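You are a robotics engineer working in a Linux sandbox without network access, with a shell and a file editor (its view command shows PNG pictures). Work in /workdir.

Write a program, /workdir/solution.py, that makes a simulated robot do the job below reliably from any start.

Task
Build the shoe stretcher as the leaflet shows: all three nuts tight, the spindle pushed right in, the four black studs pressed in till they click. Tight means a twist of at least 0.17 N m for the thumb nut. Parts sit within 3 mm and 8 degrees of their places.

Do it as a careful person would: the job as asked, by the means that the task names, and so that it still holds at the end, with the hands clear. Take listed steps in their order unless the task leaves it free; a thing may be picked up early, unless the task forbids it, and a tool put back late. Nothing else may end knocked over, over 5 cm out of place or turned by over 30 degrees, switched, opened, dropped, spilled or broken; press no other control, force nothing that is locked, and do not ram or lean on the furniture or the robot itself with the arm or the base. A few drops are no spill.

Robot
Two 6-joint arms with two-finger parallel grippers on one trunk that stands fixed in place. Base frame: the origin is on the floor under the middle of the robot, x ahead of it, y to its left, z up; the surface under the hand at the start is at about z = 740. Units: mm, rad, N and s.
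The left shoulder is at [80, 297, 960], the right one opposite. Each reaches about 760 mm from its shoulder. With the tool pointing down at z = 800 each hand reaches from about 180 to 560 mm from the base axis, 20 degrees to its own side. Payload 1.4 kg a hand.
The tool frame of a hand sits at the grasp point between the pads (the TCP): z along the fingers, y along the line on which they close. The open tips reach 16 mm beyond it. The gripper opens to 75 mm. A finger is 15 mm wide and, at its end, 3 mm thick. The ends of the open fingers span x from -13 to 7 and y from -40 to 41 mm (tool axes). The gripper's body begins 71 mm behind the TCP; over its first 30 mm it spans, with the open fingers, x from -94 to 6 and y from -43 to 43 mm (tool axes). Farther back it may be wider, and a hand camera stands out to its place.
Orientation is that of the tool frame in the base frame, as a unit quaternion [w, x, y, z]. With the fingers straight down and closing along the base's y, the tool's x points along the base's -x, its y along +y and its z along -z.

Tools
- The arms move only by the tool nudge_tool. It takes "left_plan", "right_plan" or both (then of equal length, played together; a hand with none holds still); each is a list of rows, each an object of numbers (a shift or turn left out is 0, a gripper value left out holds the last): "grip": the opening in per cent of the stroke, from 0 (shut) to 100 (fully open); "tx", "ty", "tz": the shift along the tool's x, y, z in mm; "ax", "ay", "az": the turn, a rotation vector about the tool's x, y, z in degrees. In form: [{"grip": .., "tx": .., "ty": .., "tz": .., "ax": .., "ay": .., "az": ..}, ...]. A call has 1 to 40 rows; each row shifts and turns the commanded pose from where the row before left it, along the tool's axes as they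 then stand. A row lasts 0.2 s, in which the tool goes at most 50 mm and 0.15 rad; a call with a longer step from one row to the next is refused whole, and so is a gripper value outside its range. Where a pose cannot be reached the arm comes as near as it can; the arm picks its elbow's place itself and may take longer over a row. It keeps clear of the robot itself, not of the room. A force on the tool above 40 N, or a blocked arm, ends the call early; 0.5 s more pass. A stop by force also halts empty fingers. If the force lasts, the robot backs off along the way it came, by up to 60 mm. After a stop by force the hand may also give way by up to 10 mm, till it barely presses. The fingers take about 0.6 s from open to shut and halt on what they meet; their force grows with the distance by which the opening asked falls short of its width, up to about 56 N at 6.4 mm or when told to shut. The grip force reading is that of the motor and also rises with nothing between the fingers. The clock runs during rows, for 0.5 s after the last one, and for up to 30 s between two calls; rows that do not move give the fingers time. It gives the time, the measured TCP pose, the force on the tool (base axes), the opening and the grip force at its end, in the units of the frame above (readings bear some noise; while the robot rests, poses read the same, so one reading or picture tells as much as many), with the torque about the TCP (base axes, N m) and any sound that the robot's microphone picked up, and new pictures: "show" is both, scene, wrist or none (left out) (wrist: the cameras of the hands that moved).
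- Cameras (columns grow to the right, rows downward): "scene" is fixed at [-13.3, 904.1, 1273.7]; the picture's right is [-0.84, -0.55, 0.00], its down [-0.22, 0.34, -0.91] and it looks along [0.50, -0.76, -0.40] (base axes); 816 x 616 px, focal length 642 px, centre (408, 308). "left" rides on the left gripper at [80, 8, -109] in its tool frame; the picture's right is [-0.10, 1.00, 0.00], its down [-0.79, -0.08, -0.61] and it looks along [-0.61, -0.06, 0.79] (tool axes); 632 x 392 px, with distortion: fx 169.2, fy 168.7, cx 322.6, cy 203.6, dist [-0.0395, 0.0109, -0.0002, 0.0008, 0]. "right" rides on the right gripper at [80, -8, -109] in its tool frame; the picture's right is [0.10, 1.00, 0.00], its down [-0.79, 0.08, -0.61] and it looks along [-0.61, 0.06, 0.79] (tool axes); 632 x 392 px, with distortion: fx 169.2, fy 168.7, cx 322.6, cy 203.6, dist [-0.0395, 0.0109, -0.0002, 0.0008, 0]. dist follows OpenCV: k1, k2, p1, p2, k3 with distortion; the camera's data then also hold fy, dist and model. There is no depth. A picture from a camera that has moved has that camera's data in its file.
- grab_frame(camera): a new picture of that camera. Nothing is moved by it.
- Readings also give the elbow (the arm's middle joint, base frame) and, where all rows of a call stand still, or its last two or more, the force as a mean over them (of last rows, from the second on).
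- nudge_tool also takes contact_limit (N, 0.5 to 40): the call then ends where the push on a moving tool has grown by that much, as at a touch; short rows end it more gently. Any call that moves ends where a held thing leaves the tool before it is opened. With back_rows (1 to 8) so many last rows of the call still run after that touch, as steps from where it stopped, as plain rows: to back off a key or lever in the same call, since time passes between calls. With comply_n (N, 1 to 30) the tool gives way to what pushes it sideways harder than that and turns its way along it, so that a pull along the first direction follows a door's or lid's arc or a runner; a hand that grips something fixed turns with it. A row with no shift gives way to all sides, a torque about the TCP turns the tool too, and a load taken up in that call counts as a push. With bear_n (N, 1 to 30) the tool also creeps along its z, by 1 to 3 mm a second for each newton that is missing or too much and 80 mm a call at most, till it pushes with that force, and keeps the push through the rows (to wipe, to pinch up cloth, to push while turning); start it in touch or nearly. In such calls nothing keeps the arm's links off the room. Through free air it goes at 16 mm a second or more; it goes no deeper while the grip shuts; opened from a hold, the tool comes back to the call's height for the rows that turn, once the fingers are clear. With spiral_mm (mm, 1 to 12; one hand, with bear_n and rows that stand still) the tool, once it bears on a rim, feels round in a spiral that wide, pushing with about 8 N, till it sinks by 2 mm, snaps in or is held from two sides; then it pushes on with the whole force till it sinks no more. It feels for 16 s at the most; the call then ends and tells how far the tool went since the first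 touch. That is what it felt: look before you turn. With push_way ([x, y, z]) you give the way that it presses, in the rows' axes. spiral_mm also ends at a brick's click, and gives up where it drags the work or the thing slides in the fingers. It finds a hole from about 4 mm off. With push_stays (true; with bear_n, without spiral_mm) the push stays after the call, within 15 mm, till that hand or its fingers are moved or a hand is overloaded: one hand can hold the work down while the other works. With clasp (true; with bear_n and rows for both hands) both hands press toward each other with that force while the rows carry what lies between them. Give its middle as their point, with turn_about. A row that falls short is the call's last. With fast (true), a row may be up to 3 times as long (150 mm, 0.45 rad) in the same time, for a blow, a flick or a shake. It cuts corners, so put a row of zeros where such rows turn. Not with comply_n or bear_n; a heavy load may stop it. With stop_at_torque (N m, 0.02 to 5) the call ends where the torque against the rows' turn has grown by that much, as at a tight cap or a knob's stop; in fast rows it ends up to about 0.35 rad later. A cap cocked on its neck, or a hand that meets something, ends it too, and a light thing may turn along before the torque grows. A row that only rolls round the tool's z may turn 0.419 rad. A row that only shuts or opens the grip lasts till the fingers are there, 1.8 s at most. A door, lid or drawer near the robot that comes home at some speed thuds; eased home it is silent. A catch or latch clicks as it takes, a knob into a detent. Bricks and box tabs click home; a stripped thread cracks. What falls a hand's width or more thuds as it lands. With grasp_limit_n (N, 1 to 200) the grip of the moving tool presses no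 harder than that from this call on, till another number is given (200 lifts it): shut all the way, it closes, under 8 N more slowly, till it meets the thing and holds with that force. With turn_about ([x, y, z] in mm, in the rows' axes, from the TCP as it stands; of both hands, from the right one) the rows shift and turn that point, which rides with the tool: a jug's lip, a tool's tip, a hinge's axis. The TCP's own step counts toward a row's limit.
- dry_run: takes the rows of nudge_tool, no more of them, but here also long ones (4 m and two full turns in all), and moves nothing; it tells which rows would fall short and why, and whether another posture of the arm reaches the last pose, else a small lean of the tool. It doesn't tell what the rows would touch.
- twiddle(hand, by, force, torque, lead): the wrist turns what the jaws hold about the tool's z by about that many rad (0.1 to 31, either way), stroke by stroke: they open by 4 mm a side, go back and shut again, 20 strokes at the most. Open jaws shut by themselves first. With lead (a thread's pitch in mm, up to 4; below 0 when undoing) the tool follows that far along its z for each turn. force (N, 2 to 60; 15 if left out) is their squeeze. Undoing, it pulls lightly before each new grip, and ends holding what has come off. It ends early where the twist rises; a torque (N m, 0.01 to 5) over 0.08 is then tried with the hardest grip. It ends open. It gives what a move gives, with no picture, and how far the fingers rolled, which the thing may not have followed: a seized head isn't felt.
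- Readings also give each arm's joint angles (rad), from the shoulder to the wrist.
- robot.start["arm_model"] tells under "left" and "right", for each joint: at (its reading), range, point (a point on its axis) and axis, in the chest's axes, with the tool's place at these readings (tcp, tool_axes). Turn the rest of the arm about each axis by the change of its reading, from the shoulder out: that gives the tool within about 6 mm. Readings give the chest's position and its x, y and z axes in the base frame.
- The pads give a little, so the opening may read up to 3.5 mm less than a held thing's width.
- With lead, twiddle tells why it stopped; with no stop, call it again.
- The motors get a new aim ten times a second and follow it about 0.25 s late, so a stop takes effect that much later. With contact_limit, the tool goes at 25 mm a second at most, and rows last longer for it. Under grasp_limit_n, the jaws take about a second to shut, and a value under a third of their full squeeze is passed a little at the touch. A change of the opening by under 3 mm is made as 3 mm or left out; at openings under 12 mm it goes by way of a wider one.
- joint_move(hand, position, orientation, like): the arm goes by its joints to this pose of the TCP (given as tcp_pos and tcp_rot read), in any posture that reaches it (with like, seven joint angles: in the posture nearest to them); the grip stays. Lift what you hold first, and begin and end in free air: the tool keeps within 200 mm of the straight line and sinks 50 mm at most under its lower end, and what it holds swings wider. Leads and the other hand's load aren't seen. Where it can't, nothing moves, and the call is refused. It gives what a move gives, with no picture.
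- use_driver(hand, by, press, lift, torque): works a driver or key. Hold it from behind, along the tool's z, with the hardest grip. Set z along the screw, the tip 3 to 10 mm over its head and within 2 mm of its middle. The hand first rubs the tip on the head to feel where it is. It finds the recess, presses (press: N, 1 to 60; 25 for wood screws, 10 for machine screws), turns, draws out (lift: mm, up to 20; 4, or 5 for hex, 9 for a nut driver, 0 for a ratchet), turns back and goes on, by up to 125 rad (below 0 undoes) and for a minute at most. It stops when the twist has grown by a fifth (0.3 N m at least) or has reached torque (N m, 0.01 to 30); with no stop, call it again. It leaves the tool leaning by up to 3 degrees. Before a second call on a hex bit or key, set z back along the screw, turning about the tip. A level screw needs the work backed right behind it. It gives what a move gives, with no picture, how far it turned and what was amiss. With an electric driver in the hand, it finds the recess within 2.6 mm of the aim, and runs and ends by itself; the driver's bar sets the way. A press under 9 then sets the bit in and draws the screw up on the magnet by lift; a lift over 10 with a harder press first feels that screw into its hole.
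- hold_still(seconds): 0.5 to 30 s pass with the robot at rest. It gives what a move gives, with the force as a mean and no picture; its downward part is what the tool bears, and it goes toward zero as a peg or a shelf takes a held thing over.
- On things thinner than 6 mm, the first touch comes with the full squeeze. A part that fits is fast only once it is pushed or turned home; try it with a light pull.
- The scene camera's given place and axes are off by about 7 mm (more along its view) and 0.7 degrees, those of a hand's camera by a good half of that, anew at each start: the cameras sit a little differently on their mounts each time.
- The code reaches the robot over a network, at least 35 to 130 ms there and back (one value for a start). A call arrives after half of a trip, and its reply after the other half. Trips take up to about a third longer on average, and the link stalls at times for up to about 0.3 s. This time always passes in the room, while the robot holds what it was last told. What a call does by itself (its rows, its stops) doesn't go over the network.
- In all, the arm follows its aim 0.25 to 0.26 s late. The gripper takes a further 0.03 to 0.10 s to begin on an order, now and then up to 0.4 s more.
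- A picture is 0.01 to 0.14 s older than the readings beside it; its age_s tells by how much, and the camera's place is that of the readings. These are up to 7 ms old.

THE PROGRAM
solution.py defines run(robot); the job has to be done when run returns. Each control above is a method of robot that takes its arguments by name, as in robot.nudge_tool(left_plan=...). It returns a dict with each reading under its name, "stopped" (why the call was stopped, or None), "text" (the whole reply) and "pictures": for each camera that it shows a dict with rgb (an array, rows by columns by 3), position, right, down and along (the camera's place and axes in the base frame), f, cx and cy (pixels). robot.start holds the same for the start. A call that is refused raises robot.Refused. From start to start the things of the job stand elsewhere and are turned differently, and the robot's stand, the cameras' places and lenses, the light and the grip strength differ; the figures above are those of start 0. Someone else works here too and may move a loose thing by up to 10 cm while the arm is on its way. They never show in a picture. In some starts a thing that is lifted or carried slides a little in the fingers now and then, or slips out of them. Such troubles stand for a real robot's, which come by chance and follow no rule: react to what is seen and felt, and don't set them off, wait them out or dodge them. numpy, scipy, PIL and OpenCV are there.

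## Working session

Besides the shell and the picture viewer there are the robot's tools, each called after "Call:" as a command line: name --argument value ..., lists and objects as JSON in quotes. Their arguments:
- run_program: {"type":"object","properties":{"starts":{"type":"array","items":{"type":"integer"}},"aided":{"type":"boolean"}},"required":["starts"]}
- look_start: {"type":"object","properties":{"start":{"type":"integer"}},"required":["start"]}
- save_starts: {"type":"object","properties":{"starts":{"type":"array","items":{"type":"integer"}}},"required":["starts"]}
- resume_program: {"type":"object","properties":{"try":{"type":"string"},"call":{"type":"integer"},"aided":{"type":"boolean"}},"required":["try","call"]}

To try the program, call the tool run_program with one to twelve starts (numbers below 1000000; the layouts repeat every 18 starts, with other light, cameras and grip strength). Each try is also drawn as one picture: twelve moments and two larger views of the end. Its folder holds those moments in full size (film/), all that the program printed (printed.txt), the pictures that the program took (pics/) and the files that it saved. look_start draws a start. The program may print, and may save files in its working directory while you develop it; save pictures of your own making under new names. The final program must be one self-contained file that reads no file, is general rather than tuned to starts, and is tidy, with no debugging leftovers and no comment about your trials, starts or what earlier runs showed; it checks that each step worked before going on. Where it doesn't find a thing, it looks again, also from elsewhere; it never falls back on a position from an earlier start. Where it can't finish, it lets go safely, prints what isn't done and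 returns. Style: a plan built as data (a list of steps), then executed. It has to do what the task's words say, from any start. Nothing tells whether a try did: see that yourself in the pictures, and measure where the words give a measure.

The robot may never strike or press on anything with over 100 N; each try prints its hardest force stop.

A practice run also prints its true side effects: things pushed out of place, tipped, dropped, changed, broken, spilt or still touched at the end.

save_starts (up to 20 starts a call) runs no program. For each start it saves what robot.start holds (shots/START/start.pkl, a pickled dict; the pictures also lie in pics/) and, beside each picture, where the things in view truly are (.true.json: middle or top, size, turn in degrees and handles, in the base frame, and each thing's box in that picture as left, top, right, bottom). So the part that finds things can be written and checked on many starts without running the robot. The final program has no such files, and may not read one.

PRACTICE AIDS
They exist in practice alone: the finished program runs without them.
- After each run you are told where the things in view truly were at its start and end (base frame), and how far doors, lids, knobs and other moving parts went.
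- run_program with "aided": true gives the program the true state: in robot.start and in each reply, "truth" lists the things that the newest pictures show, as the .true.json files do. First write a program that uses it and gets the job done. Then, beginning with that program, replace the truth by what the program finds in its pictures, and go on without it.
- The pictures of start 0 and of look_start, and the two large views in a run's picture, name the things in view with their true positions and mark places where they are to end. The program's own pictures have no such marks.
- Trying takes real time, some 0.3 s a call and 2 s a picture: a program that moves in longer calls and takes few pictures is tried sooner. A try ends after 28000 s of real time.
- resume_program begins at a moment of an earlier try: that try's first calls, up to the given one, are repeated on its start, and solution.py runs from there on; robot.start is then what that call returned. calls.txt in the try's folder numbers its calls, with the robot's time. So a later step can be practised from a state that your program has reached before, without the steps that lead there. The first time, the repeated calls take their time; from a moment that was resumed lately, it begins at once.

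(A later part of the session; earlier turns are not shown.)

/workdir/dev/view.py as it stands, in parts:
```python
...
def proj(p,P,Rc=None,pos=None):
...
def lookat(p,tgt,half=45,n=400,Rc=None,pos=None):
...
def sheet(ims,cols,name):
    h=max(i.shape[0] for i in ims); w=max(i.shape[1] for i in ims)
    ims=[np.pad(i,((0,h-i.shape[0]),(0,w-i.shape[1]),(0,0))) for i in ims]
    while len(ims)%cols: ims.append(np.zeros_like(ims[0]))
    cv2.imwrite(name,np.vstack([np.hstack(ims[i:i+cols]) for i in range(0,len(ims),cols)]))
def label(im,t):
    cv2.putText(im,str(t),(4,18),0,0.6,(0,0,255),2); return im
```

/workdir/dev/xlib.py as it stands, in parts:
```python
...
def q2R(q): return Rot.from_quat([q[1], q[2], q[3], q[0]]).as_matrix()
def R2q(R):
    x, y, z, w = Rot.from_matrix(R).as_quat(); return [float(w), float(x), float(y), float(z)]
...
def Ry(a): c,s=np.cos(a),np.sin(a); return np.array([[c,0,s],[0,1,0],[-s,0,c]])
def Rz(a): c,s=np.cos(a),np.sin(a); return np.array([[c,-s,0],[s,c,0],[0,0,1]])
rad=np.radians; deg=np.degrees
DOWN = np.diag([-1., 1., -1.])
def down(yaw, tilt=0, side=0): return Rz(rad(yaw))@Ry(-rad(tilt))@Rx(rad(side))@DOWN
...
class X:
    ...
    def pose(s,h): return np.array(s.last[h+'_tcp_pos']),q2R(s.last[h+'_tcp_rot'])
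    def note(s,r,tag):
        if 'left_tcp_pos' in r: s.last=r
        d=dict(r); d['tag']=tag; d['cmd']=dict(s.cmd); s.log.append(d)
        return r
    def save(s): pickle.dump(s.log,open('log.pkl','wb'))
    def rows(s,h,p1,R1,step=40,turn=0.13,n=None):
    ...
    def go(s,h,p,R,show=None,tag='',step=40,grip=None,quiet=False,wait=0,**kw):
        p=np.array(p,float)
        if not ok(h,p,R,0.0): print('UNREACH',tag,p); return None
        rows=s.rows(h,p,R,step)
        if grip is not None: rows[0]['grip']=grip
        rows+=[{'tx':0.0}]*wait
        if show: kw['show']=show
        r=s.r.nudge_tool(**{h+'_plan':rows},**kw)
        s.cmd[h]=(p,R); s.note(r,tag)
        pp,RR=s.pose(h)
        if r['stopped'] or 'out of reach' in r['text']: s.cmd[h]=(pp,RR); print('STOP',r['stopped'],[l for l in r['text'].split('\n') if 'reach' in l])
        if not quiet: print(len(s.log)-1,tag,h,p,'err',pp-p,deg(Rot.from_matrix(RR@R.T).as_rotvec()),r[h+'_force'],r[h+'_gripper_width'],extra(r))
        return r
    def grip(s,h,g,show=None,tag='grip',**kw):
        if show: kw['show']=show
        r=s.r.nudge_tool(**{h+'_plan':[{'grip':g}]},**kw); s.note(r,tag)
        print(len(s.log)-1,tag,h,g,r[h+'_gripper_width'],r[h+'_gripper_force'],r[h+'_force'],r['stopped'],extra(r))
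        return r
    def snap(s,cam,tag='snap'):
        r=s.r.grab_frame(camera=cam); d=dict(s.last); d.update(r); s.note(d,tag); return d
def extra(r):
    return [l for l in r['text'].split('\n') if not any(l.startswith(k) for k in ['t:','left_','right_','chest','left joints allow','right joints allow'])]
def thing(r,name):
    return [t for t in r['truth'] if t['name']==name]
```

View /workdir/w/a.png

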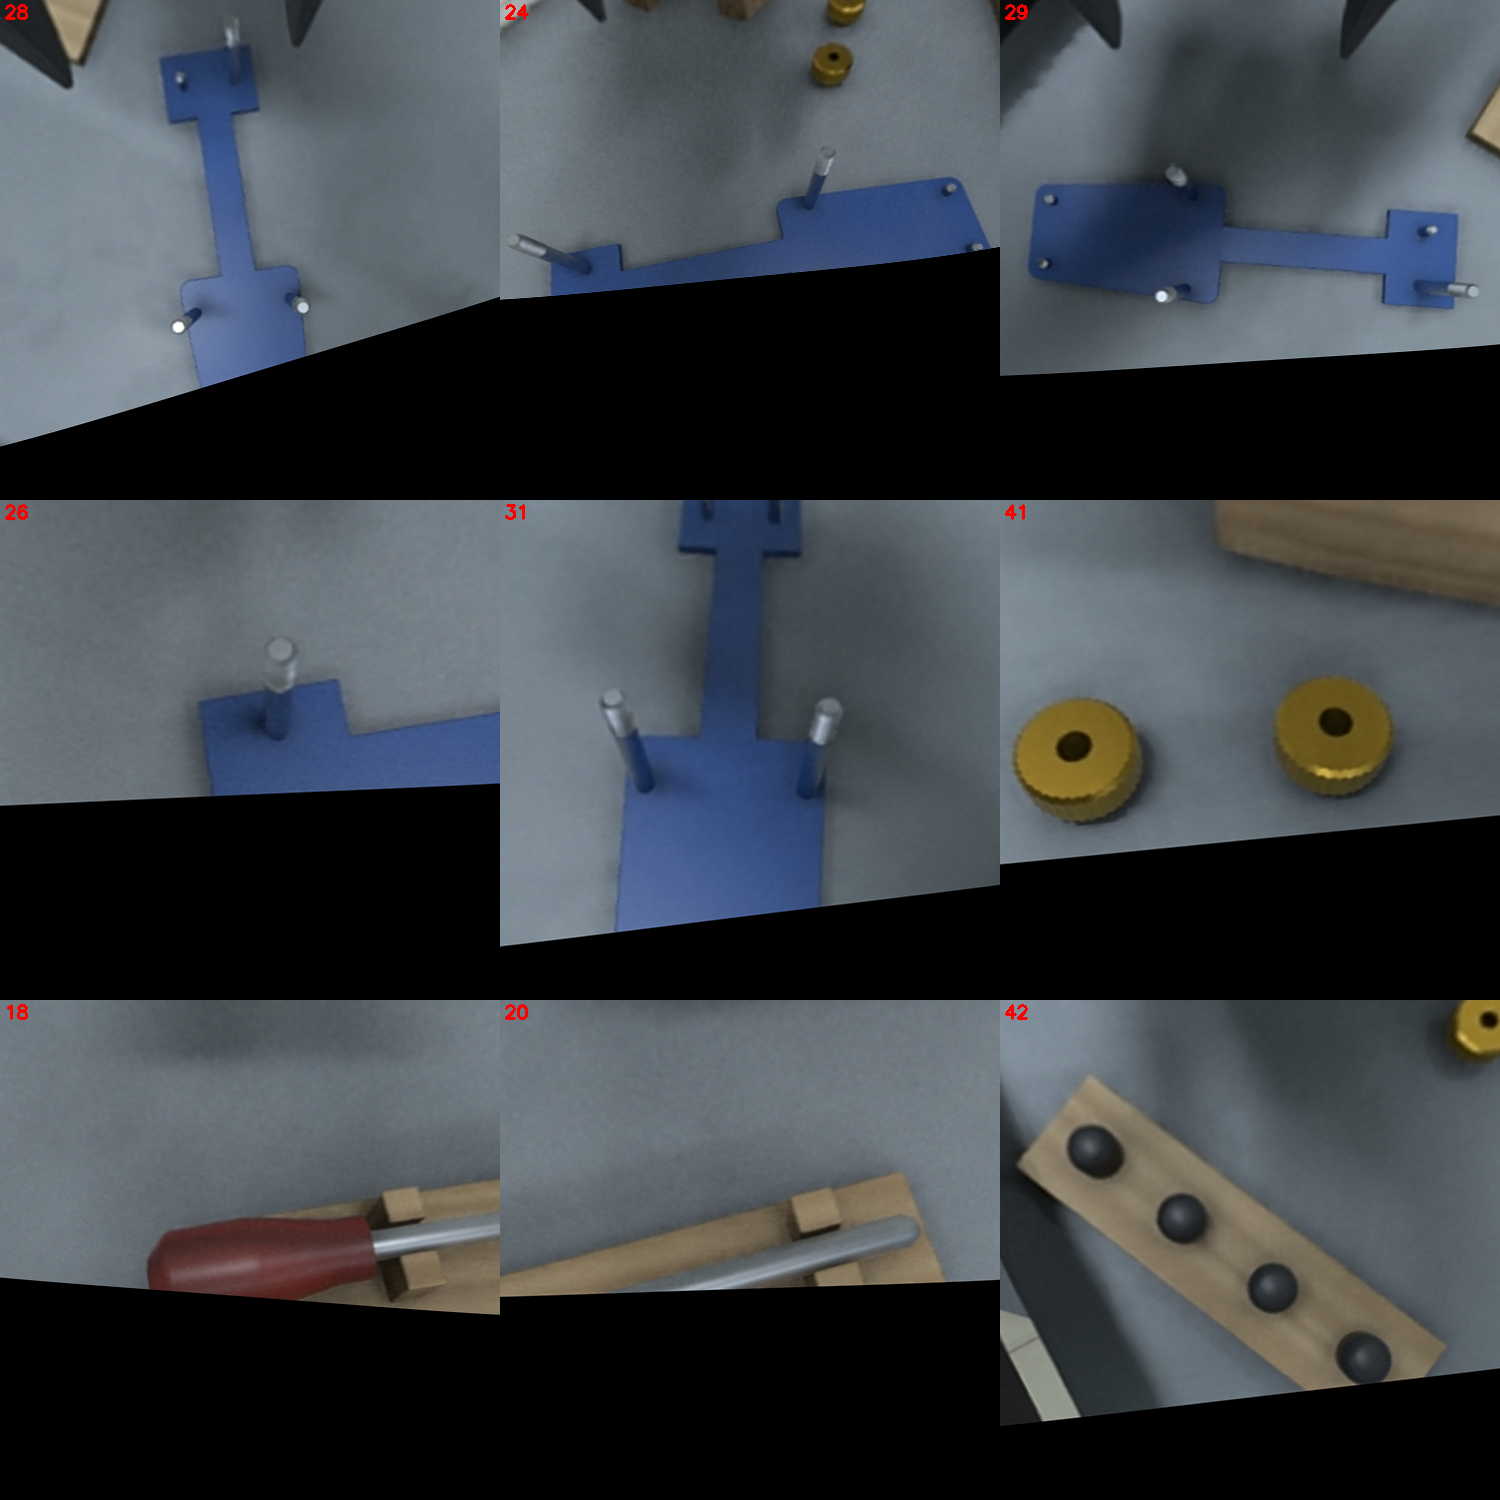

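```bash
cd /workdir; python3 - <<'EOF'
import sys; sys.path.insert(0,'/workdir/dev')
from view import *
L=pickle.load(open('/workdir/runs/003_start2/log.pkl','rb'))
for r in L:
    for t in r.get('truth',[]):
        if t['name'] in('leaflet','spindle board'): print(t)
ims=[np.ascontiguousarray(list(L[i]['pictures'].values())[0]['rgb'][...,::-1]) for i in (45,26,2,19)]
sheet(ims,2,'/workdir/w/a.png')
print(L[45]['pictures']['left']['position'])
EOF
grep -l leaflet shots/*/pics/*.true.json; grep -ho '"name": "[a-z ]*"' shots/*/pics/*.true.json | sort | uniq -c
```

```text
{'name': 'spindle board', 'centre': [420.0, 161.0, 753.0], 'size': [240.0, 130.0, 26.0], 'yaw': -83.0, 'tilt': 0, 'foot_top_z': [740.0, 766.0]}
{'name': 'spindle board', 'centre': [420.0, 161.0, 753.0], 'size': [240.0, 130.0, 26.0], 'yaw': -83.0, 'tilt': 0, 'foot_top_z': [740.0, 766.0]}
{'name': 'spindle board', 'centre': [420.0, 161.0, 753.0], 'size': [240.0, 130.0, 26.0], 'yaw': -83.0, 'tilt': 0, 'foot_top_z': [740.0, 766.0]}
{'name': 'spindle board', 'centre': [420.0, 161.0, 753.0], 'size': [240.0, 130.0, 26.0], 'yaw': -83.0, 'tilt': 0, 'foot_top_z': [740.0, 766.0]}
{'name': 'spindle board', 'centre': [420.0, 161.0, 753.0], 'size': [240.0, 130.0, 26.0], 'yaw': -83.0, 'tilt': 0, 'foot_top_z': [740.0, 766.0]}
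{'name': 'spindle board', 'centre': [420.0, 161.0, 753.0], 'size': [240.0, 130.0, 26.0], 'yaw': -83.0, 'tilt': 0, 'foot_top_z': [740.0, 766.0]}
{'name': 'spindle board', 'centre': [420.0, 161.0, 753.0], 'size': [240.0, 130.0, 26.0], 'yaw': -83.0, 'tilt': 0, 'foot_top_z': [740.0, 766.0]}
{'name': 'spindle board', 'centre': [420.0, 161.0, 753.0], 'size': [240.0, 130.0, 26.0], 'yaw': -83.0, 'tilt': 0, 'foot_top_z': [740.0, 766.0]}
{'name': 'spindle board', 'centre': [420.0, 161.0, 753.0], 'size': [240.0, 130.0, 26.0], 'yaw': -83.0, 'tilt': 0, 'foot_top_z': [740.0, 766.0]}
{'name': 'spindle board', 'centre': [420.0, 161.0, 753.0], 'size': [240.0, 130.0, 26.0], 'yaw': -83.0, 'tilt': 0, 'foot_top_z': [740.0, 766.0]}
{'name': 'spindle board', 'centre': [420.0, 161.0, 753.0], 'size': [240.0, 130.0, 26.0], 'yaw': -83.0, 'tilt': 0, 'foot_top_z': [740.0, 766.0]}
{'name': 'spindle board', 'centre': [420.0, 161.0, 753.0], 'size': [240.0, 130.0, 26.0], 'yaw': -83.0, 'tilt': 0, 'foot_top_z': [740.0, 766.0]}
{'name': 'spindle board', 'centre': [420.0, 161.0, 753.0], 'size': [240.0, 130.0, 26.0], 'yaw': -83.0, 'tilt': 0, 'foot_top_z': [740.0, 766.0]}
{'name': 'spindle board', 'centre': [420.0, 161.0, 753.0], 'size': [240.0, 130.0, 26.0], 'yaw': -83.0, 'tilt': 0, 'foot_top_z': [740.0, 766.0]}
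{'name': 'spindle board', 'centre': [420.0, 161.0, 753.0], 'size': [240.0, 130.0, 26.0], 'yaw': -83.0, 'tilt': 0, 'foot_top_z': [740.0, 766.0]}
{'name': 'spindle board', 'centre': [420.0, 161.0, 753.0], 'size': [240.0, 130.0, 26.0], 'yaw': -83.0, 'tilt': 0, 'foot_top_z': [740.0, 766.0]}
{'name': 'spindle board', 'centre': [420.0, 161.0, 753.0], 'size': [240.0, 130.0, 26.0], 'yaw': -83.0, 'tilt': 0, 'foot_top_z': [740.0, 766.0]}
{'name': 'spindle board', 'centre': [420.0, 161.0, 753.0], 'size': [240.0, 130.0, 26.0], 'yaw': -83.0, 'tilt': 0, 'foot_top_z': [740.0, 766.0]}
{'name': 'leaflet', 'centre': [663.0, -70.0, 873.0], 'size': [420.0, 193.0, 265.0], 'yaw': -104.0, 'tilt': 0, 'foot_top_z': [740.0, 1005.0]}
{'name': 'spindle board', 'centre': [420.0, 161.0, 753.0], 'size': [240.0, 130.0, 26.0], 'yaw': -83.0, 'tilt': 0, 'foot_top_z': [740.0, 766.0]}
{'name': 'spindle board', 'centre': [420.0, 161.0, 753.0], 'size': [240.0, 130.0, 26.0], 'yaw': -83.0, 'tilt': 0, 'foot_top_z': [740.0, 766.0]}
{'name': 'spindle board', 'centre': [420.0, 161.0, 753.0], 'size': [240.0, 130.0, 26.0], 'yaw': -83.0, 'tilt': 0, 'foot_top_z': [740.0, 766.0]}
{'name': 'leaflet', 'centre': [663.0, -70.0, 873.0], 'size': [420.0, 193.0, 265.0], 'yaw': -104.0, 'tilt': 0, 'foot_top_z': [740.0, 1005.0]}
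{'name': 'leaflet', 'centre': [663.0, -70.0, 873.0], 'size': [420.0, 193.0, 265.0], 'yaw': -104.0, 'tilt': 0, 'foot_top_z': [740.0, 1005.0]}
{'name': 'leaflet', 'centre': [664.0, -69.0, 873.0], 'size': [420.0, 193.0, 265.0], 'yaw': -104.0, 'tilt': 0, 'foot_top_z': [740.0, 1005.0]}
{'name': 'spindle board', 'centre': [420.0, 161.0, 753.0], 'size': [240.0, 130.0, 26.0], 'yaw': -83.0, 'tilt': 0, 'foot_top_z': [740.0, 766.0]}
[ 279.3  111.3 1004.8]
     24 "name": "black plug"
     54 "name": "brass bearing"
     54 "name": "heel block"
     54 "name": "left toe block"
     54 "name": "link plate"
     30 "name": "plug block"
    216 "name": "pressure stud"
     54 "name": "right toe block"
     54 "name": "spindle"
     54 "name": "stretcher frame"
    162 "name": "thumb nut"
     54 "name": "wedge"
```

View /workdir/w/a.png

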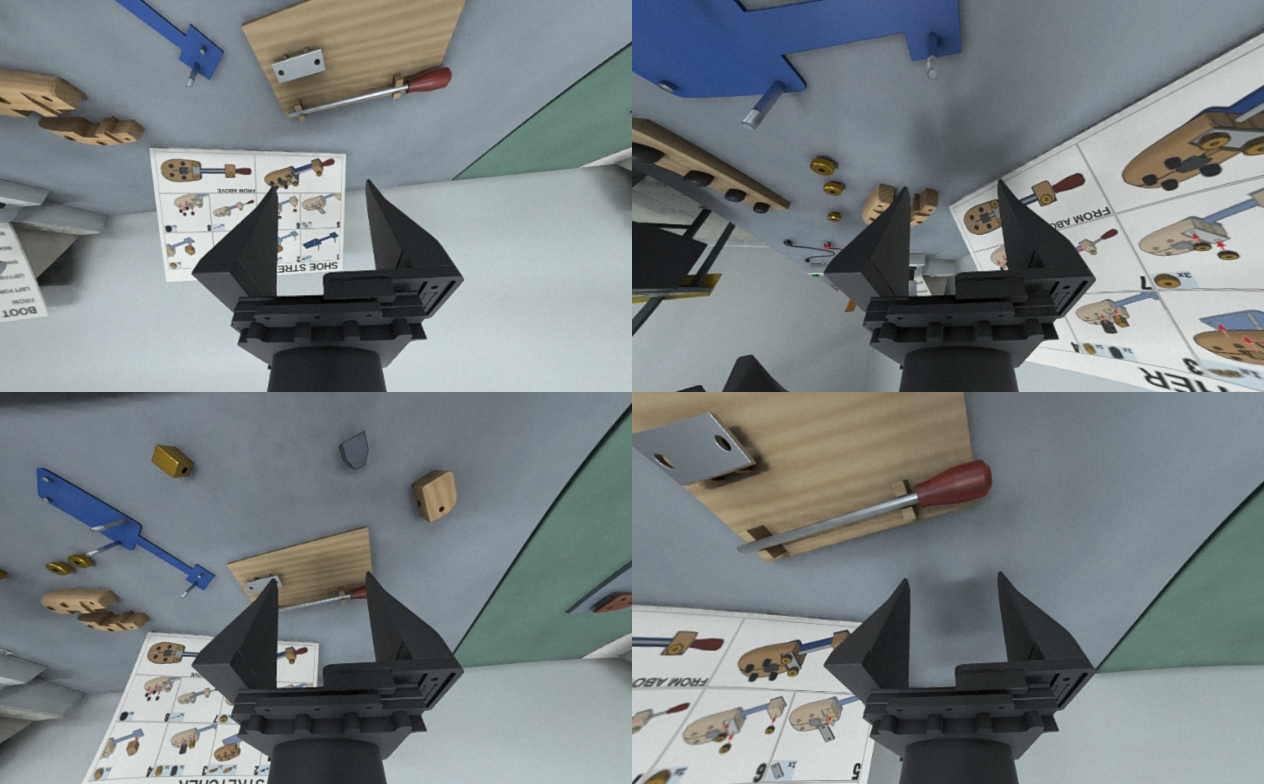

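```bash
cd /workdir; python3 - <<'EOF'
import re
s=open('dev/xlib.py').read()
s=s.replace("        rows=s.rows(h,p,R,step)\n","        s.cmd[h]=s.pose(h)\n        rows=s.rows(h,p,R,step)\n")
s=s.replace("def extra(r):","""    def jm(s,h,p,R,tag='jm'):
        try: r=s.r.joint_move(hand=h,position=[float(v) for v in p],orientation=R2q(R))
        except s.r.Refused as e: print('REFUSED',tag,e); return None
        s.note(r,tag); pp,RR=s.pose(h); print(len(s.log)-1,tag,h,'jm err',pp-p,deg(Rot.from_matrix(RR@R.T).as_rotvec()),r['stopped'],extra(r)); return r
    def pick(s,h,p,R,op=100,lift=120,**kw):
        p=np.array(p,float)
        s.go(h,[p[0],p[1],860],R,grip=op,quiet=True)
        s.go(h,p-R[:,2]*40,R,quiet=True,show='wrist',tag='prepick')
        s.go(h,p,R,step=10,quiet=True); s.go(h,p,R,show='wrist',tag='atpick')
        s.grip(h,0,**kw)
        s.go(h,p+[0,0,20],R,step=10,quiet=True)
        s.go(h,p+[0,0,lift],R,show='wrist',tag='held')
    def put(s,h,p,R,op=100):
        p=np.array(p,float)
        s.go(h,p+[0,0,120],R,quiet=True); s.go(h,p+[0,0,15],R,quiet=True)
        s.go(h,p+[0,0,-1],R,step=5,tag='put'); s.grip(h,op)
        s.go(h,p+[0,0,100],R,step=25,quiet=True)
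def extra(r):""")
open('dev/xlib.py','w').write(s)
EOF
cat > solution.py <<'EOF'
import sys; sys.path.insert(0,'/workdir/dev')
from xlib import *
def run(robot):
    x=X(robot)
    x.go('right',[280,-330,960],down(0))
    x.go('left',[330,200,950],down(0))
    n=Rz(rad(-14))[:,0]; u=Rz(rad(-14))[:,1]; up=n*0.451+np.array([0,0,.892]); nn=n*.892-np.array([0,0,.451])
    B=np.array([570,-47,740.])
    for a,b,t in [(150,290,80),(50,290,80),(-50,290,80),(-50,210,75),(50,210,75),(150,210,75),(100,130,63),(-90,130,63)]:
        R=down(-14,t); x.go('left',B+u*a+up*b-nn*42,R,show='wrist',tag='leaf')
    x.go('left',[380,200,950],down(0))
    def show(name,rolls=(0,),back=0):
        x.go('left',[300,420,1000],down(30),quiet=True)
        for side,roll,ya in [(20,0,0),(20,-90,0),(20,45,0),(60,0,0),(115,0,0),(115,-70,0)]:
            R=Rz(rad(90))@Ry(-rad(side))@Rz(rad(-60+roll))@DOWN
            p=np.array([365,590-back,985 if side<100 else 1010])
            if x.jm('left',p,R): x.snap('scene',name)
        x.jm('left',[300,420,1000],down(30))
    for name,p,yaw in [('heel',(307,354,768),26),('wedge',(252,250,778),16),('bearing',(231,43,770),-53)]:
        x.pick('left',p,down(yaw)); show(name); x.put('left',p,down(yaw))
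    # frame loose?
    c=np.array([317,-83,0])+Rz(rad(-145))@[-25,0,0]; c[2]=757.5
    x.go('left',[300,300,950],down(0))
    x.pick('right',c,down(35),op=60,lift=40)
    print(thing(x.last,'stretcher frame'))
    x.snap('scene','frame')
    x.save()
EOF
```

```text
(no output)
```

Call:
run_program --starts '[2]' --aided true

```text
start 2: the program ran to its end; ended at 104 s after 92 calls; force stops 0; side effects: st frame is still touched; picture: runs/004_start2/film.png
truly, at the start (base frame, mm): stretcher frame middle [317.0, -83.0, 766.0], turned -145.0 degrees; left toe block middle [466.0, -279.0, 758.0], turned -94.0 degrees; right toe block middle [398.0, -293.0, 758.0], turned -94.0 degrees; brass bearing middle [231.0, 43.0, 755.0], turned -143.0 degrees; wedge middle [252.0, 250.0, 760.0], turned 16.0 degrees; heel block middle [307.0, 354.0, 757.0], turned -64.0 degrees; link plate middle [412.0, 89.0, 760.0], turned 7.0 degrees; spindle middle [463.0, 175.0, 764.0], turned -83.0 degrees; pressure stud middle [199.0, -232.0, 758.0], turned -66.0 degrees; pressure stud middle [214.0, -265.0, 758.0], turned -66.0 degrees; pressure stud middle [228.0, -298.0, 758.0], turned -66.0 degrees; pressure stud middle [243.0, -330.0, 758.0], turned -66.0 degrees; thumb nut middle [329.0, -205.0, 747.0], turned -92.0 degrees; thumb nut middle [337.0, -253.0, 747.0], turned -27.0 degrees; thumb nut middle [332.0, -363.0, 747.0], turned -6.0 degrees; plug block middle [221.0, -281.0, 747.0], turned -66.0 degrees
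truly, at the end (base frame, mm): stretcher frame middle [322.0, -85.0, 805.0], turned -143.0 degrees; left toe block middle [466.0, -279.0, 758.0], turned -94.0 degrees; right toe block middle [398.0, -293.0, 758.0], turned -94.0 degrees; brass bearing middle [232.0, 44.0, 755.0], turned -145.0 degrees; wedge middle [250.0, 252.0, 760.0], turned 16.0 degrees; heel block middle [306.0, 354.0, 757.0], turned -64.0 degrees; link plate middle [412.0, 89.0, 760.0], turned 7.0 degrees; spindle middle [463.0, 175.0, 764.0], turned -83.0 degrees; pressure stud middle [199.0, -232.0, 758.0], turned -66.0 degrees; pressure stud middle [214.0, -265.0, 758.0], turned -66.0 degrees; pressure stud middle [228.0, -298.0, 758.0], turned -66.0 degrees; pressure stud middle [243.0, -330.0, 758.0], turned -66.0 degrees; thumb nut middle [329.0, -205.0, 747.0], turned -92.0 degrees; plug block middle [221.0, -281.0, 747.0], turned -66.0 degrees; spindle board middle [420.0, 161.0, 753.0], turned -83.0 degrees; leaflet middle [663.0, -70.0, 873.0], turned -104.0 degrees
] [-0.69  0.15  0.11] None []
26 jm left jm err [ 2.3  0.1 -1.9] [-0.35 -0.1  -0.13] None []
REFUSED jm it found no way there; nothing moved
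REFUSED jm it found no way there; nothing moved
28 jm left jm err [-1.3 -2.1 -2.3] [-0.4   0.6  -0.34] None []
31 put left [307. 354. 767.] err [-1.3 -0.9  0.3] [0.01 0.47 0.13] [-0.1, 0.3, 0.6] 35.7 []
32 grip left 100 74.5 0.1 [-0.2, 0.2, 0.6] None []
37 atpick left [252. 250. 778.] err [-2.2  0.4 -1.1] [-0.18  0.44  0.33] [-0.4, 0.1, 0.8] 74.5 []
38 grip left 0 23.2 54.3 [-0.8, -0.5, 0.5] None []
40 held left [252. 250. 898.] err [-1.   1.3 -3. ] [ 0.02 -0.11 -0.13] [0.9, 0.1, -1.1] 23.2 []
42 jm left jm err [ 0.4 -1.9 -1.6] [-0.17 -0.14 -0.15] None []
44 jm left jm err [ 0.4 -0.9 -3.3] [-0.55  0.05  0.12] None []
46 jm left jm err [-0.4 -0.7 -2.4] [-0.43  0.18  0.19] None []
48 jm left jm err [ 2.2 -0.3 -2.4] [-0.52 -0.43 -0.35] None []
REFUSED jm it found no way there; nothing moved
REFUSED jm it found no way there; nothing moved
50 jm left jm err [-0.1 -1.8 -1.9] [-0.4   0.6  -0.45] None []
53 put left [252. 250. 777.] err [-1.9  0.7  0.1] [ 0.13 -0.1  -0.37] [-1.0, 0.7, 5.6] 23.2 []
54 grip left 100 74.8 0.0 [0.0, -0.2, 0.2] None []
59 atpick left [231.  43. 770.] err [ 0.1  0.3 -0.4] [ 0.1  -0.05 -0.08] [-0.8, 0.2, 0.6] 74.8 []
60 grip left 0 21.8 53.9 [-1.6, 0.4, 1.2] None []
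62 held left [231.  43. 890.] err [ 1.2 -0.1  1.3] [0.05 0.1  0.28] [2.0, -2.9, -1.2] 21.8 []
64 jm left jm err [-0.1 -2.3 -1.5] [-0.34  0.02 -0.01] None []
66 jm left jm err [ 0.3 -1.2 -4.5] [-0.96  0.31 -0.04] None []
68 jm left jm err [-1.2 -0.3 -3.6] [-0.57  0.39  0.06] None []
70 jm left jm err [ 1.7 -1.5 -5.3] [-0.78  0.13 -0.48] None []
REFUSED jm it found no way there; nothing moved
REFUSED jm it found no way there; nothing moved
72 jm left jm err [ 0.2 -2.2 -2.2] [-0.4   0.6  -0.45] None []
75 put left [231.  43. 769.] err [-0.3  0.2  1.3] [ 0.05 -0.15  0.13] [0.1, -0.1, -0.6] 21.8 []
76 grip left 100 75.1 0.0 [-0.6, 0.6, 0.5] None []
78  left [300. 300. 950.] err [0.6 0.1 1.9] [-0.11 -0.92  0.  ] [-1.1, -0.7, -1.5] 75.1 []
82 atpick right [337.48 -68.66 757.5 ] err [-0.78 -0.94 -0.2 ] [-0.18  0.18  0.02] [-1.3, -0.1, 1.1] 44.9 []
83 grip right 0 17.4 54.1 [-1.0, -0.6, 0.2] None []
85 held right [337.48 -68.66 797.5 ] err [1.22 1.16 0.2 ] [ 0.25 -0.4   0.17] [0.0, 0.7, -2.9] 17.4 []
[{'name': 'stretcher frame', 'centre': [322.0, -85.0, 805.0], 'size': [216.0, 61.0, 51.0], 'yaw': -143.0, 'tilt': 1, 'foot_top_z': [777.0, 832.0]}]
```

```bash
cd /workdir; python3 - <<'EOF'
import sys; sys.path.insert(0,'/workdir/dev')
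from view import *
L=pickle.load(open('/workdir/runs/004_start2/log.pkl','rb'))
n=Rz(rad(-14))[:,0]; u=Rz(rad(-14))[:,1]; up=n*0.451+np.array([0,0,.892]); B=np.array([570,-47,740.])
ims=[]
ab=[(150,290,80),(50,290,80),(-50,290,80),(-50,210,75),(50,210,75),(150,210,75),(100,130,63),(-90,130,63)]
for (a,b,t),(i,r) in zip(ab,[(i,r) for i,r in enumerate(L) if r['tag']=='leaf']):
    p=r['pictures']['left']
    g=np.linspace(-1,1,400); U,V=np.meshgrid(g,g); hf=85 if b>150 else 100
    P=B+u*a+up*(b-70)-U[...,None]*u*hf-V[...,None]*up*hf
    m=proj(p,P.reshape(-1,3)).reshape(400,400,2).astype(np.float32)
    ims.append(cv2.remap(np.ascontiguousarray(p['rgb'][...,::-1]),m[...,0],m[...,1],cv2.INTER_CUBIC))
sheet(ims,4,'/workdir/w/a.png')
ims=[]
for i,r in enumerate(L):
    if r['tag'] in('heel','wedge','bearing'):
        p=r['pictures']['scene']; c=np.array(r['left_tcp_pos'])+q2R(r['left_tcp_rot'])[:,2]*10
        ims.append(label(lookat(p,c,50,380),i))
sheet(ims,4,'/workdir/w/b.png')
EOF
```

```text
(no output)
```

View /workdir/w/a.png

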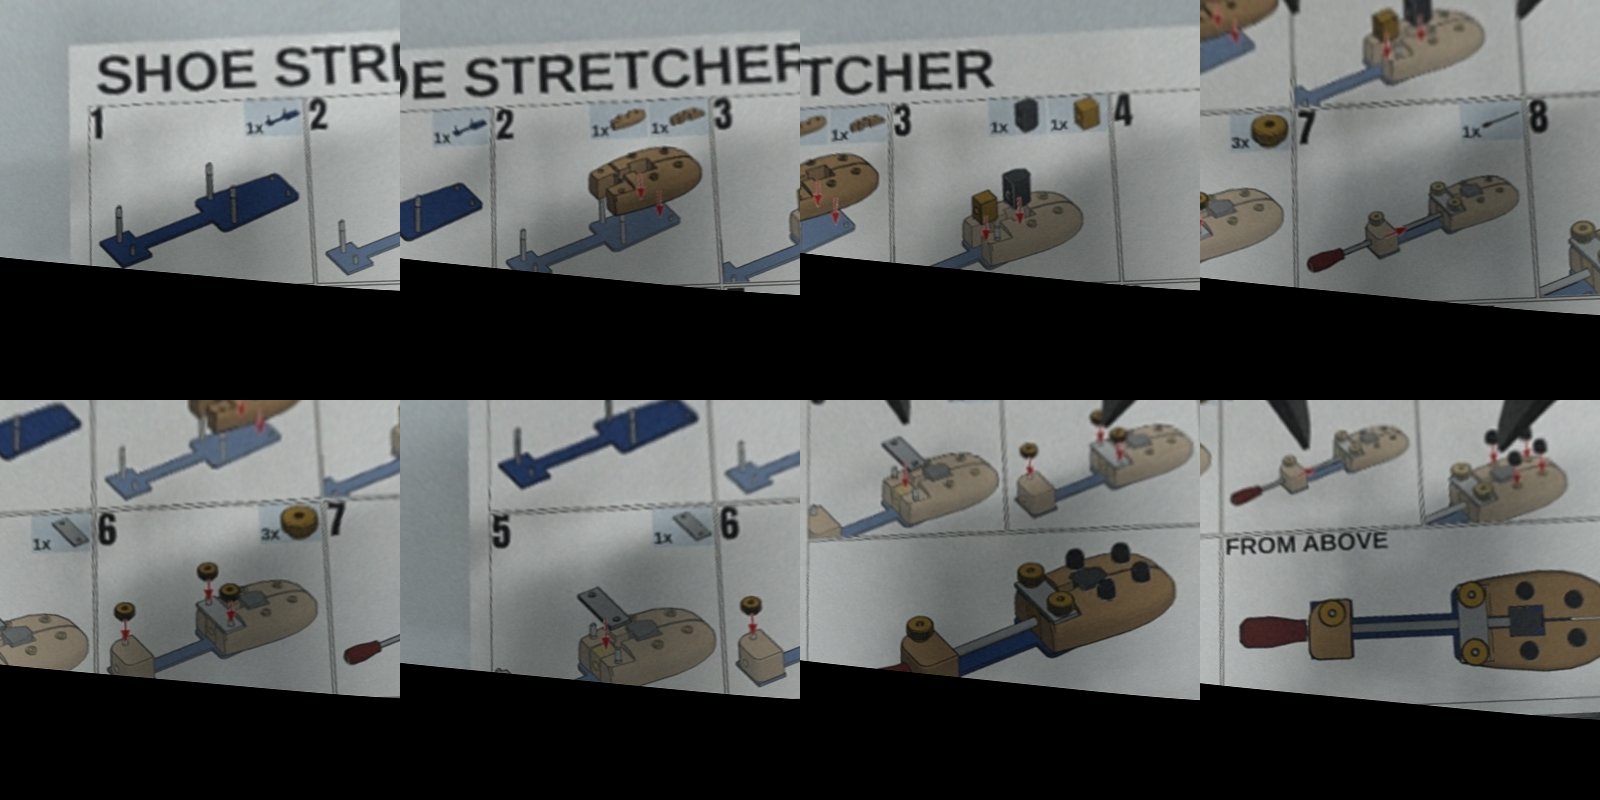

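View /workdir/w/b.png

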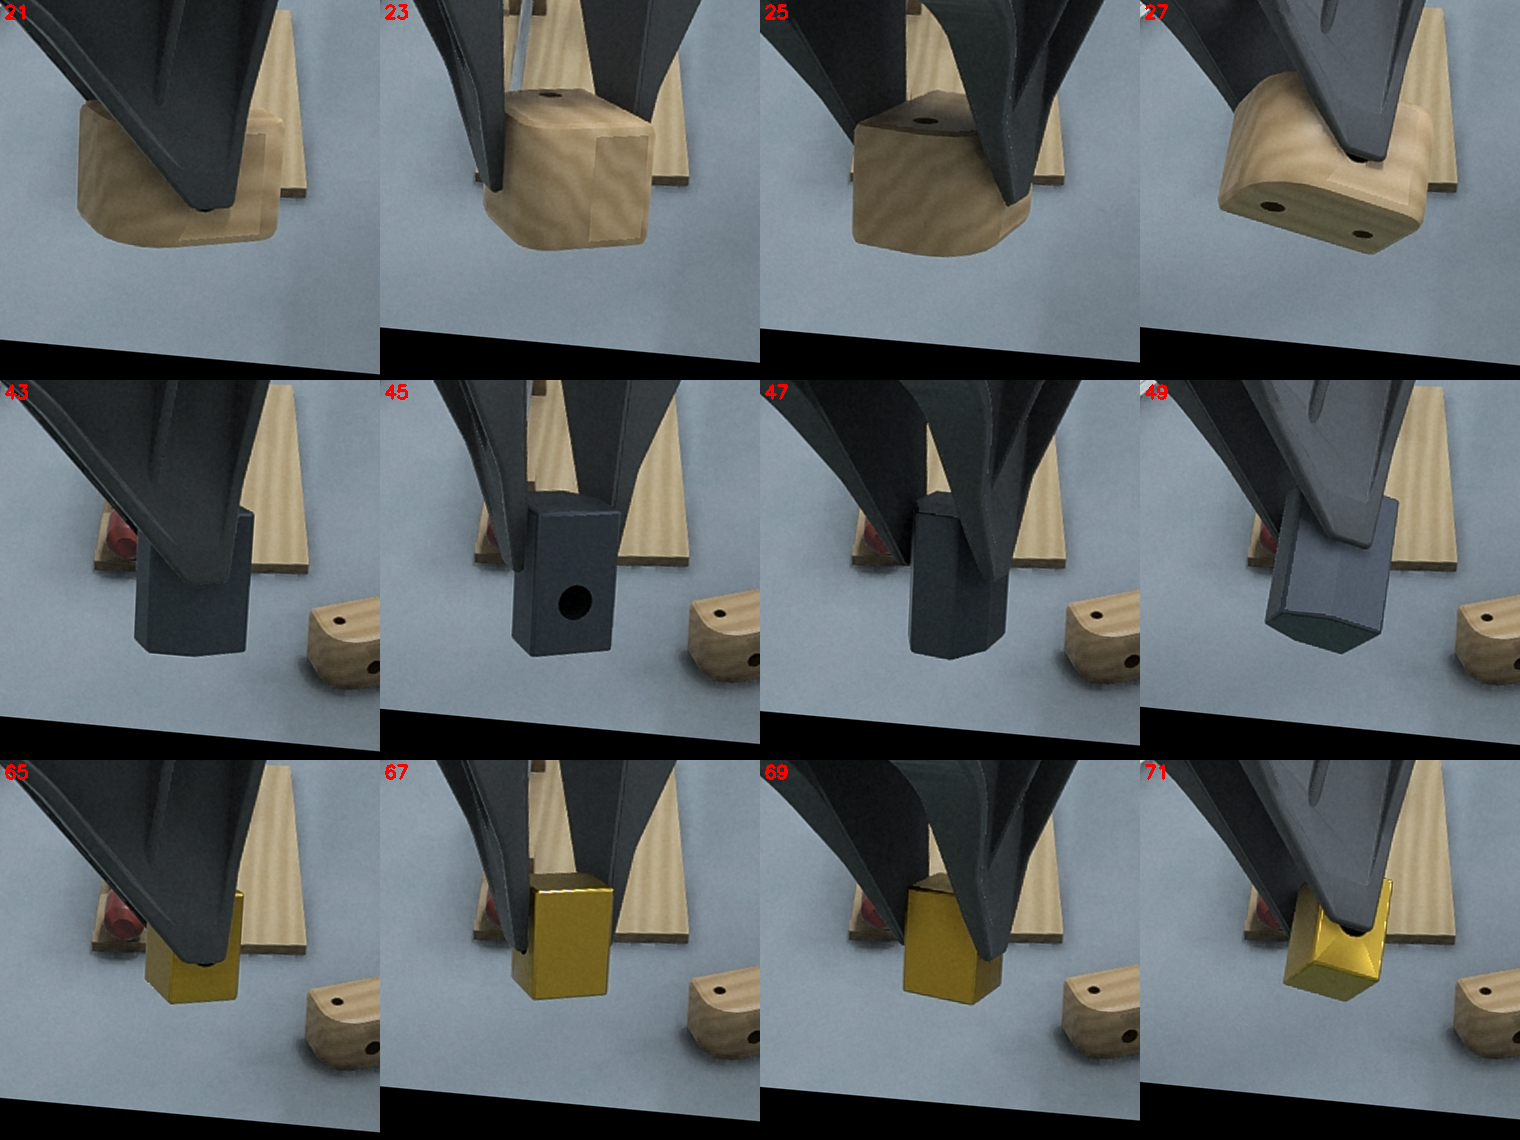

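```bash
cd /workdir
cat > solution.py <<'EOF'
import sys; sys.path.insert(0,'/workdir/dev')
from xlib import *
def run(robot):
    x=X(robot)
    x.go('left',[280,330,960],down(0))
    x.go('right',[330,-250,950],down(0),show='wrist')
    def show(name,L,y=-665):
        x.go('right',[300,-450,1000],down(-30),quiet=True)
        for side,roll in L:
            R=Rz(rad(-90))@Ry(-rad(side))@Rz(rad(roll))@DOWN
            p=np.array([345,y,965 if side<50 else 985])
            if x.jm('right',p,R): x.snap('scene',name)
        x.jm('right',[300,-450,1000],down(-30))
    show('finger',[(25,0),(25,90),(25,45)])
    x.grip('right',0,show='wrist',tag='shut')
    show('finger',[(25,0),(25,90),(25,45)])
    for g in (25,50,75,100): x.grip('right',g,show='wrist',tag='open')
    c=np.array([491,-349,0])+Rz(rad(-91))@[-6,-5,0]; c[2]=769
    x.pick('right',c,down(-91),op=70)
    show('toe',[(20,90),(80,90),(85,0),(20,0),(20,170),(60,170)],-645)
    x.put('right',c,down(-91),op=70)
    c=np.array([415,-336,760])
    x.pick('right',c,down(0),op=60); show('nut',[(25,0),(75,0)]); x.put('right',c,down(0),op=60)
    t=sorted(thing(robot.start,'pressure stud'),key=lambda t:t['centre'][1])[0]
    c=np.array([*t['centre'][:2],772.5])
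    x.pick('right',c,down(-82),op=50); show('stud',[(25,0),(75,0)])
    x.go('right',[350,-250,860],down(0),show='wrist',tag='block')
    x.save()
EOF
```

```text
(no output)
```

Call:
run_program --starts '[17]' --aided true

```text
start 17: the program ran to its end; ended at 88 s after 79 calls; force stops 0; side effects: red lead a was pushed out of place; st stud is still touched; picture: runs/005_start17/film.png
truly, at the start (base frame, mm): stretcher frame middle [427.0, 1.0, 766.0], turned 24.0 degrees; left toe block middle [607.0, -265.0, 758.0], turned -107.0 degrees; right toe block middle [491.0, -349.0, 758.0], turned -91.0 degrees; brass bearing middle [299.0, 217.0, 755.0], turned 163.0 degrees; wedge middle [348.0, 223.0, 760.0], turned 73.0 degrees; heel block middle [275.0, 129.0, 757.0], turned 161.0 degrees; link plate middle [512.0, 160.0, 760.0], turned 11.0 degrees; spindle middle [556.0, 250.0, 764.0], turned -79.0 degrees; pressure stud middle [290.0, -169.0, 758.0], turned -82.0 degrees; pressure stud middle [295.0, -205.0, 758.0], turned -82.0 degrees; pressure stud middle [300.0, -240.0, 758.0], turned -82.0 degrees; pressure stud middle [305.0, -276.0, 758.0], turned -82.0 degrees; thumb nut middle [466.0, -201.0, 747.0], turned -96.0 degrees; thumb nut middle [361.0, -195.0, 747.0], turned 145.0 degrees; thumb nut middle [415.0, -336.0, 747.0], turned -41.0 degrees; plug block middle [298.0, -222.0, 747.0], turned -82.0 degrees
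truly, at the end (base frame, mm): stretcher frame middle [427.0, 1.0, 766.0], turned 24.0 degrees; left toe block middle [607.0, -265.0, 758.0], turned -107.0 degrees; right toe block middle [380.0, -741.0, 759.0], turned -33.0 degrees; brass bearing middle [299.0, 217.0, 755.0], turned 163.0 degrees; wedge middle [348.0, 223.0, 760.0], turned 73.0 degrees; heel block middle [275.0, 129.0, 757.0], turned 161.0 degrees; link plate middle [512.0, 160.0, 760.0], turned 11.0 degrees; spindle middle [556.0, 250.0, 764.0], turned -79.0 degrees; pressure stud middle [290.0, -169.0, 758.0], turned -83.0 degrees; pressure stud middle [295.0, -205.0, 758.0], turned -83.0 degrees; pressure stud middle [299.0, -240.0, 758.0], turned -83.0 degrees; pressure stud middle [351.0, -253.0, 851.0], turned 0.0 degrees; thumb nut middle [466.0, -201.0, 747.0], turned -96.0 degrees; thumb nut middle [361.0, -195.0, 747.0], turned 145.0 degrees; thumb nut middle [404.0, -395.0, 747.0], turned 176.0 degrees; plug block middle [297.0, -223.0, 747.0], turned -83.0 degrees
t 25 19.0 0.1 [-1.0, 1.3, -1.0] None []
21 open right 50 37.1 0.0 [-0.6, 0.1, 0.3] None []
22 open right 75 56.1 0.1 [-1.1, 0.3, -0.5] None []
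23 open right 100 75.1 0.0 [-0.3, 0.8, -0.7] None []
27 atpick right [ 486.11 -342.91  769.  ] err [-1.91  2.11 -0.6 ] [ 0.08  0.4  -0.13] [-4.1, 0.1, 0.5] 53.0 []
28 grip right 0 38.1 56.8 [-0.7, -0.1, 1.1] None []
30 held right [ 486.11 -342.91  889.  ] err [ 0.99 -1.49 -0.5 ] [-0.32  0.    0.11] [-2.9, 0.8, -1.9] 38.1 []
32 jm right jm err [ 2.7  3.9 -2.5] [ 0.55 -0.46 -0.62] stopped (right hand): the held thing left the tool; the commanded pose is now the measured one ['heard: thud', 'stopped (right hand): the held thing left the tool; the commanded pose is now the measured one']
34 jm right jm err [ 0.9 -1.4 -0.1] [ 0.14 -0.16 -0.01] None []
36 jm right jm err [ 0.8 -0.1 -1.1] [-0.07  0.45  0.25] None []
38 jm right jm err [-0.5  0.2  1.4] [-0.36  0.03  0.16] None []
REFUSED jm it found no way there; nothing moved
REFUSED jm it found no way there; nothing moved
40 jm right jm err [-0.2  1.   0.4] [0.03 0.11 0.09] None []
43 put right [ 486.11 -342.91  768.  ] err [-5.21  0.91 -4.  ] [ 0.08  0.4  -0.38] [-4.5, 0.2, 1.0] 0.0 []
44 grip right 70 52.0 0.1 [-0.5, -0.7, -0.2] None []
49 atpick right [ 415. -336.  760.] err [-0.4  0.3  0.4] [0.   0.11 0.  ] [-0.8, 0.3, 0.2] 44.9 []
50 grip right 0 21.8 56.8 [0.3, 0.8, -0.5] None []
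52 held right [ 415. -336.  880.] err [0.1 0.2 0.3] [ 0.    0.34 -0.23] [-2.5, 0.8, -1.8] 21.8 []
54 jm right jm err [ 0.7 -1.6 -0.8] [-0.34 -0.21 -0.2 ] None []
56 jm right jm err [ 1.1 -1.  -2.6] [0.34 0.28 0.09] None []
58 jm right jm err [-1.1  0.6 -1.3] [ 0.23  0.41 -0.02] None []
STOP stopped in row 6 (right hand): the held thing left the tool; the commanded pose is now the measured one []
61 put right [ 415. -336.  759.] err [ 0.8 -0.6  1. ] [-0.11 -0.34  0.  ] [-0.3, -0.5, 1.1] 0.0 []
62 grip right 60 44.5 0.0 [0.4, -0.2, 0.1] None []
67 atpick right [ 305.  -276.   772.5] err [-1.3  0.3 -1. ] [-0.02  0.32  0.11] [-3.9, -0.1, 2.1] 37.4 []
68 grip right 0 14.3 57.3 [-1.1, -0.2, -0.2] None []
70 held right [ 305.  -276.   892.5] err [-1.1 -0.7 -1. ] [-0.01  0.16 -0.13] [-0.3, 0.8, -0.1] 14.3 []
72 jm right jm err [-0.3 -0.4  2.6] [ 0.01 -0.33 -0.01] None []
74 jm right jm err [ 1.  -1.2 -0.8] [ 0.11  0.08 -0.16] None []
76 jm right jm err [-1.6  0.6 -1.7] [ 0.29  0.63 -0.27] None []
77 block right [ 350. -250.  860.] err [ 1.5 -0.3  2.8] [-0.11 -0.92  0.23] [-3.1, -0.4, -0.1] 14.3 []
```

```bash
cd /workdir; python3 - <<'EOF'
import sys; sys.path.insert(0,'/workdir/dev')
from view import *
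L=pickle.load(open('/workdir/runs/005_start17/log.pkl','rb'))
ims=[]
for i,r in enumerate(L):
    if r['tag'] in('finger','nut','stud'):
        p=r['pictures']['scene']; c=np.array(r['right_tcp_pos'])+q2R(r['right_tcp_rot'])[:,2]*(10 if r['tag']!='finger' else -35)
        ims.append(label(lookat(p,c,35 if r['tag']!='finger' else 85,380),i))
for i in (30,):
    ims.append(label(cv2.resize(np.ascontiguousarray(L[i]['pictures']['right']['rgb'][110:300,225:415,::-1]),None,fx=2,fy=2,interpolation=cv2.INTER_CUBIC),i))
for i in (52,):
    ims.append(label(cv2.resize(np.ascontiguousarray(L[i]['pictures']['right']['rgb'][110:300,225:415,::-1]),None,fx=2,fy=2,interpolation=cv2.INTER_CUBIC),i))
sheet(ims,4,'/workdir/w/b.png')
EOF
```

```text
(no output)
```

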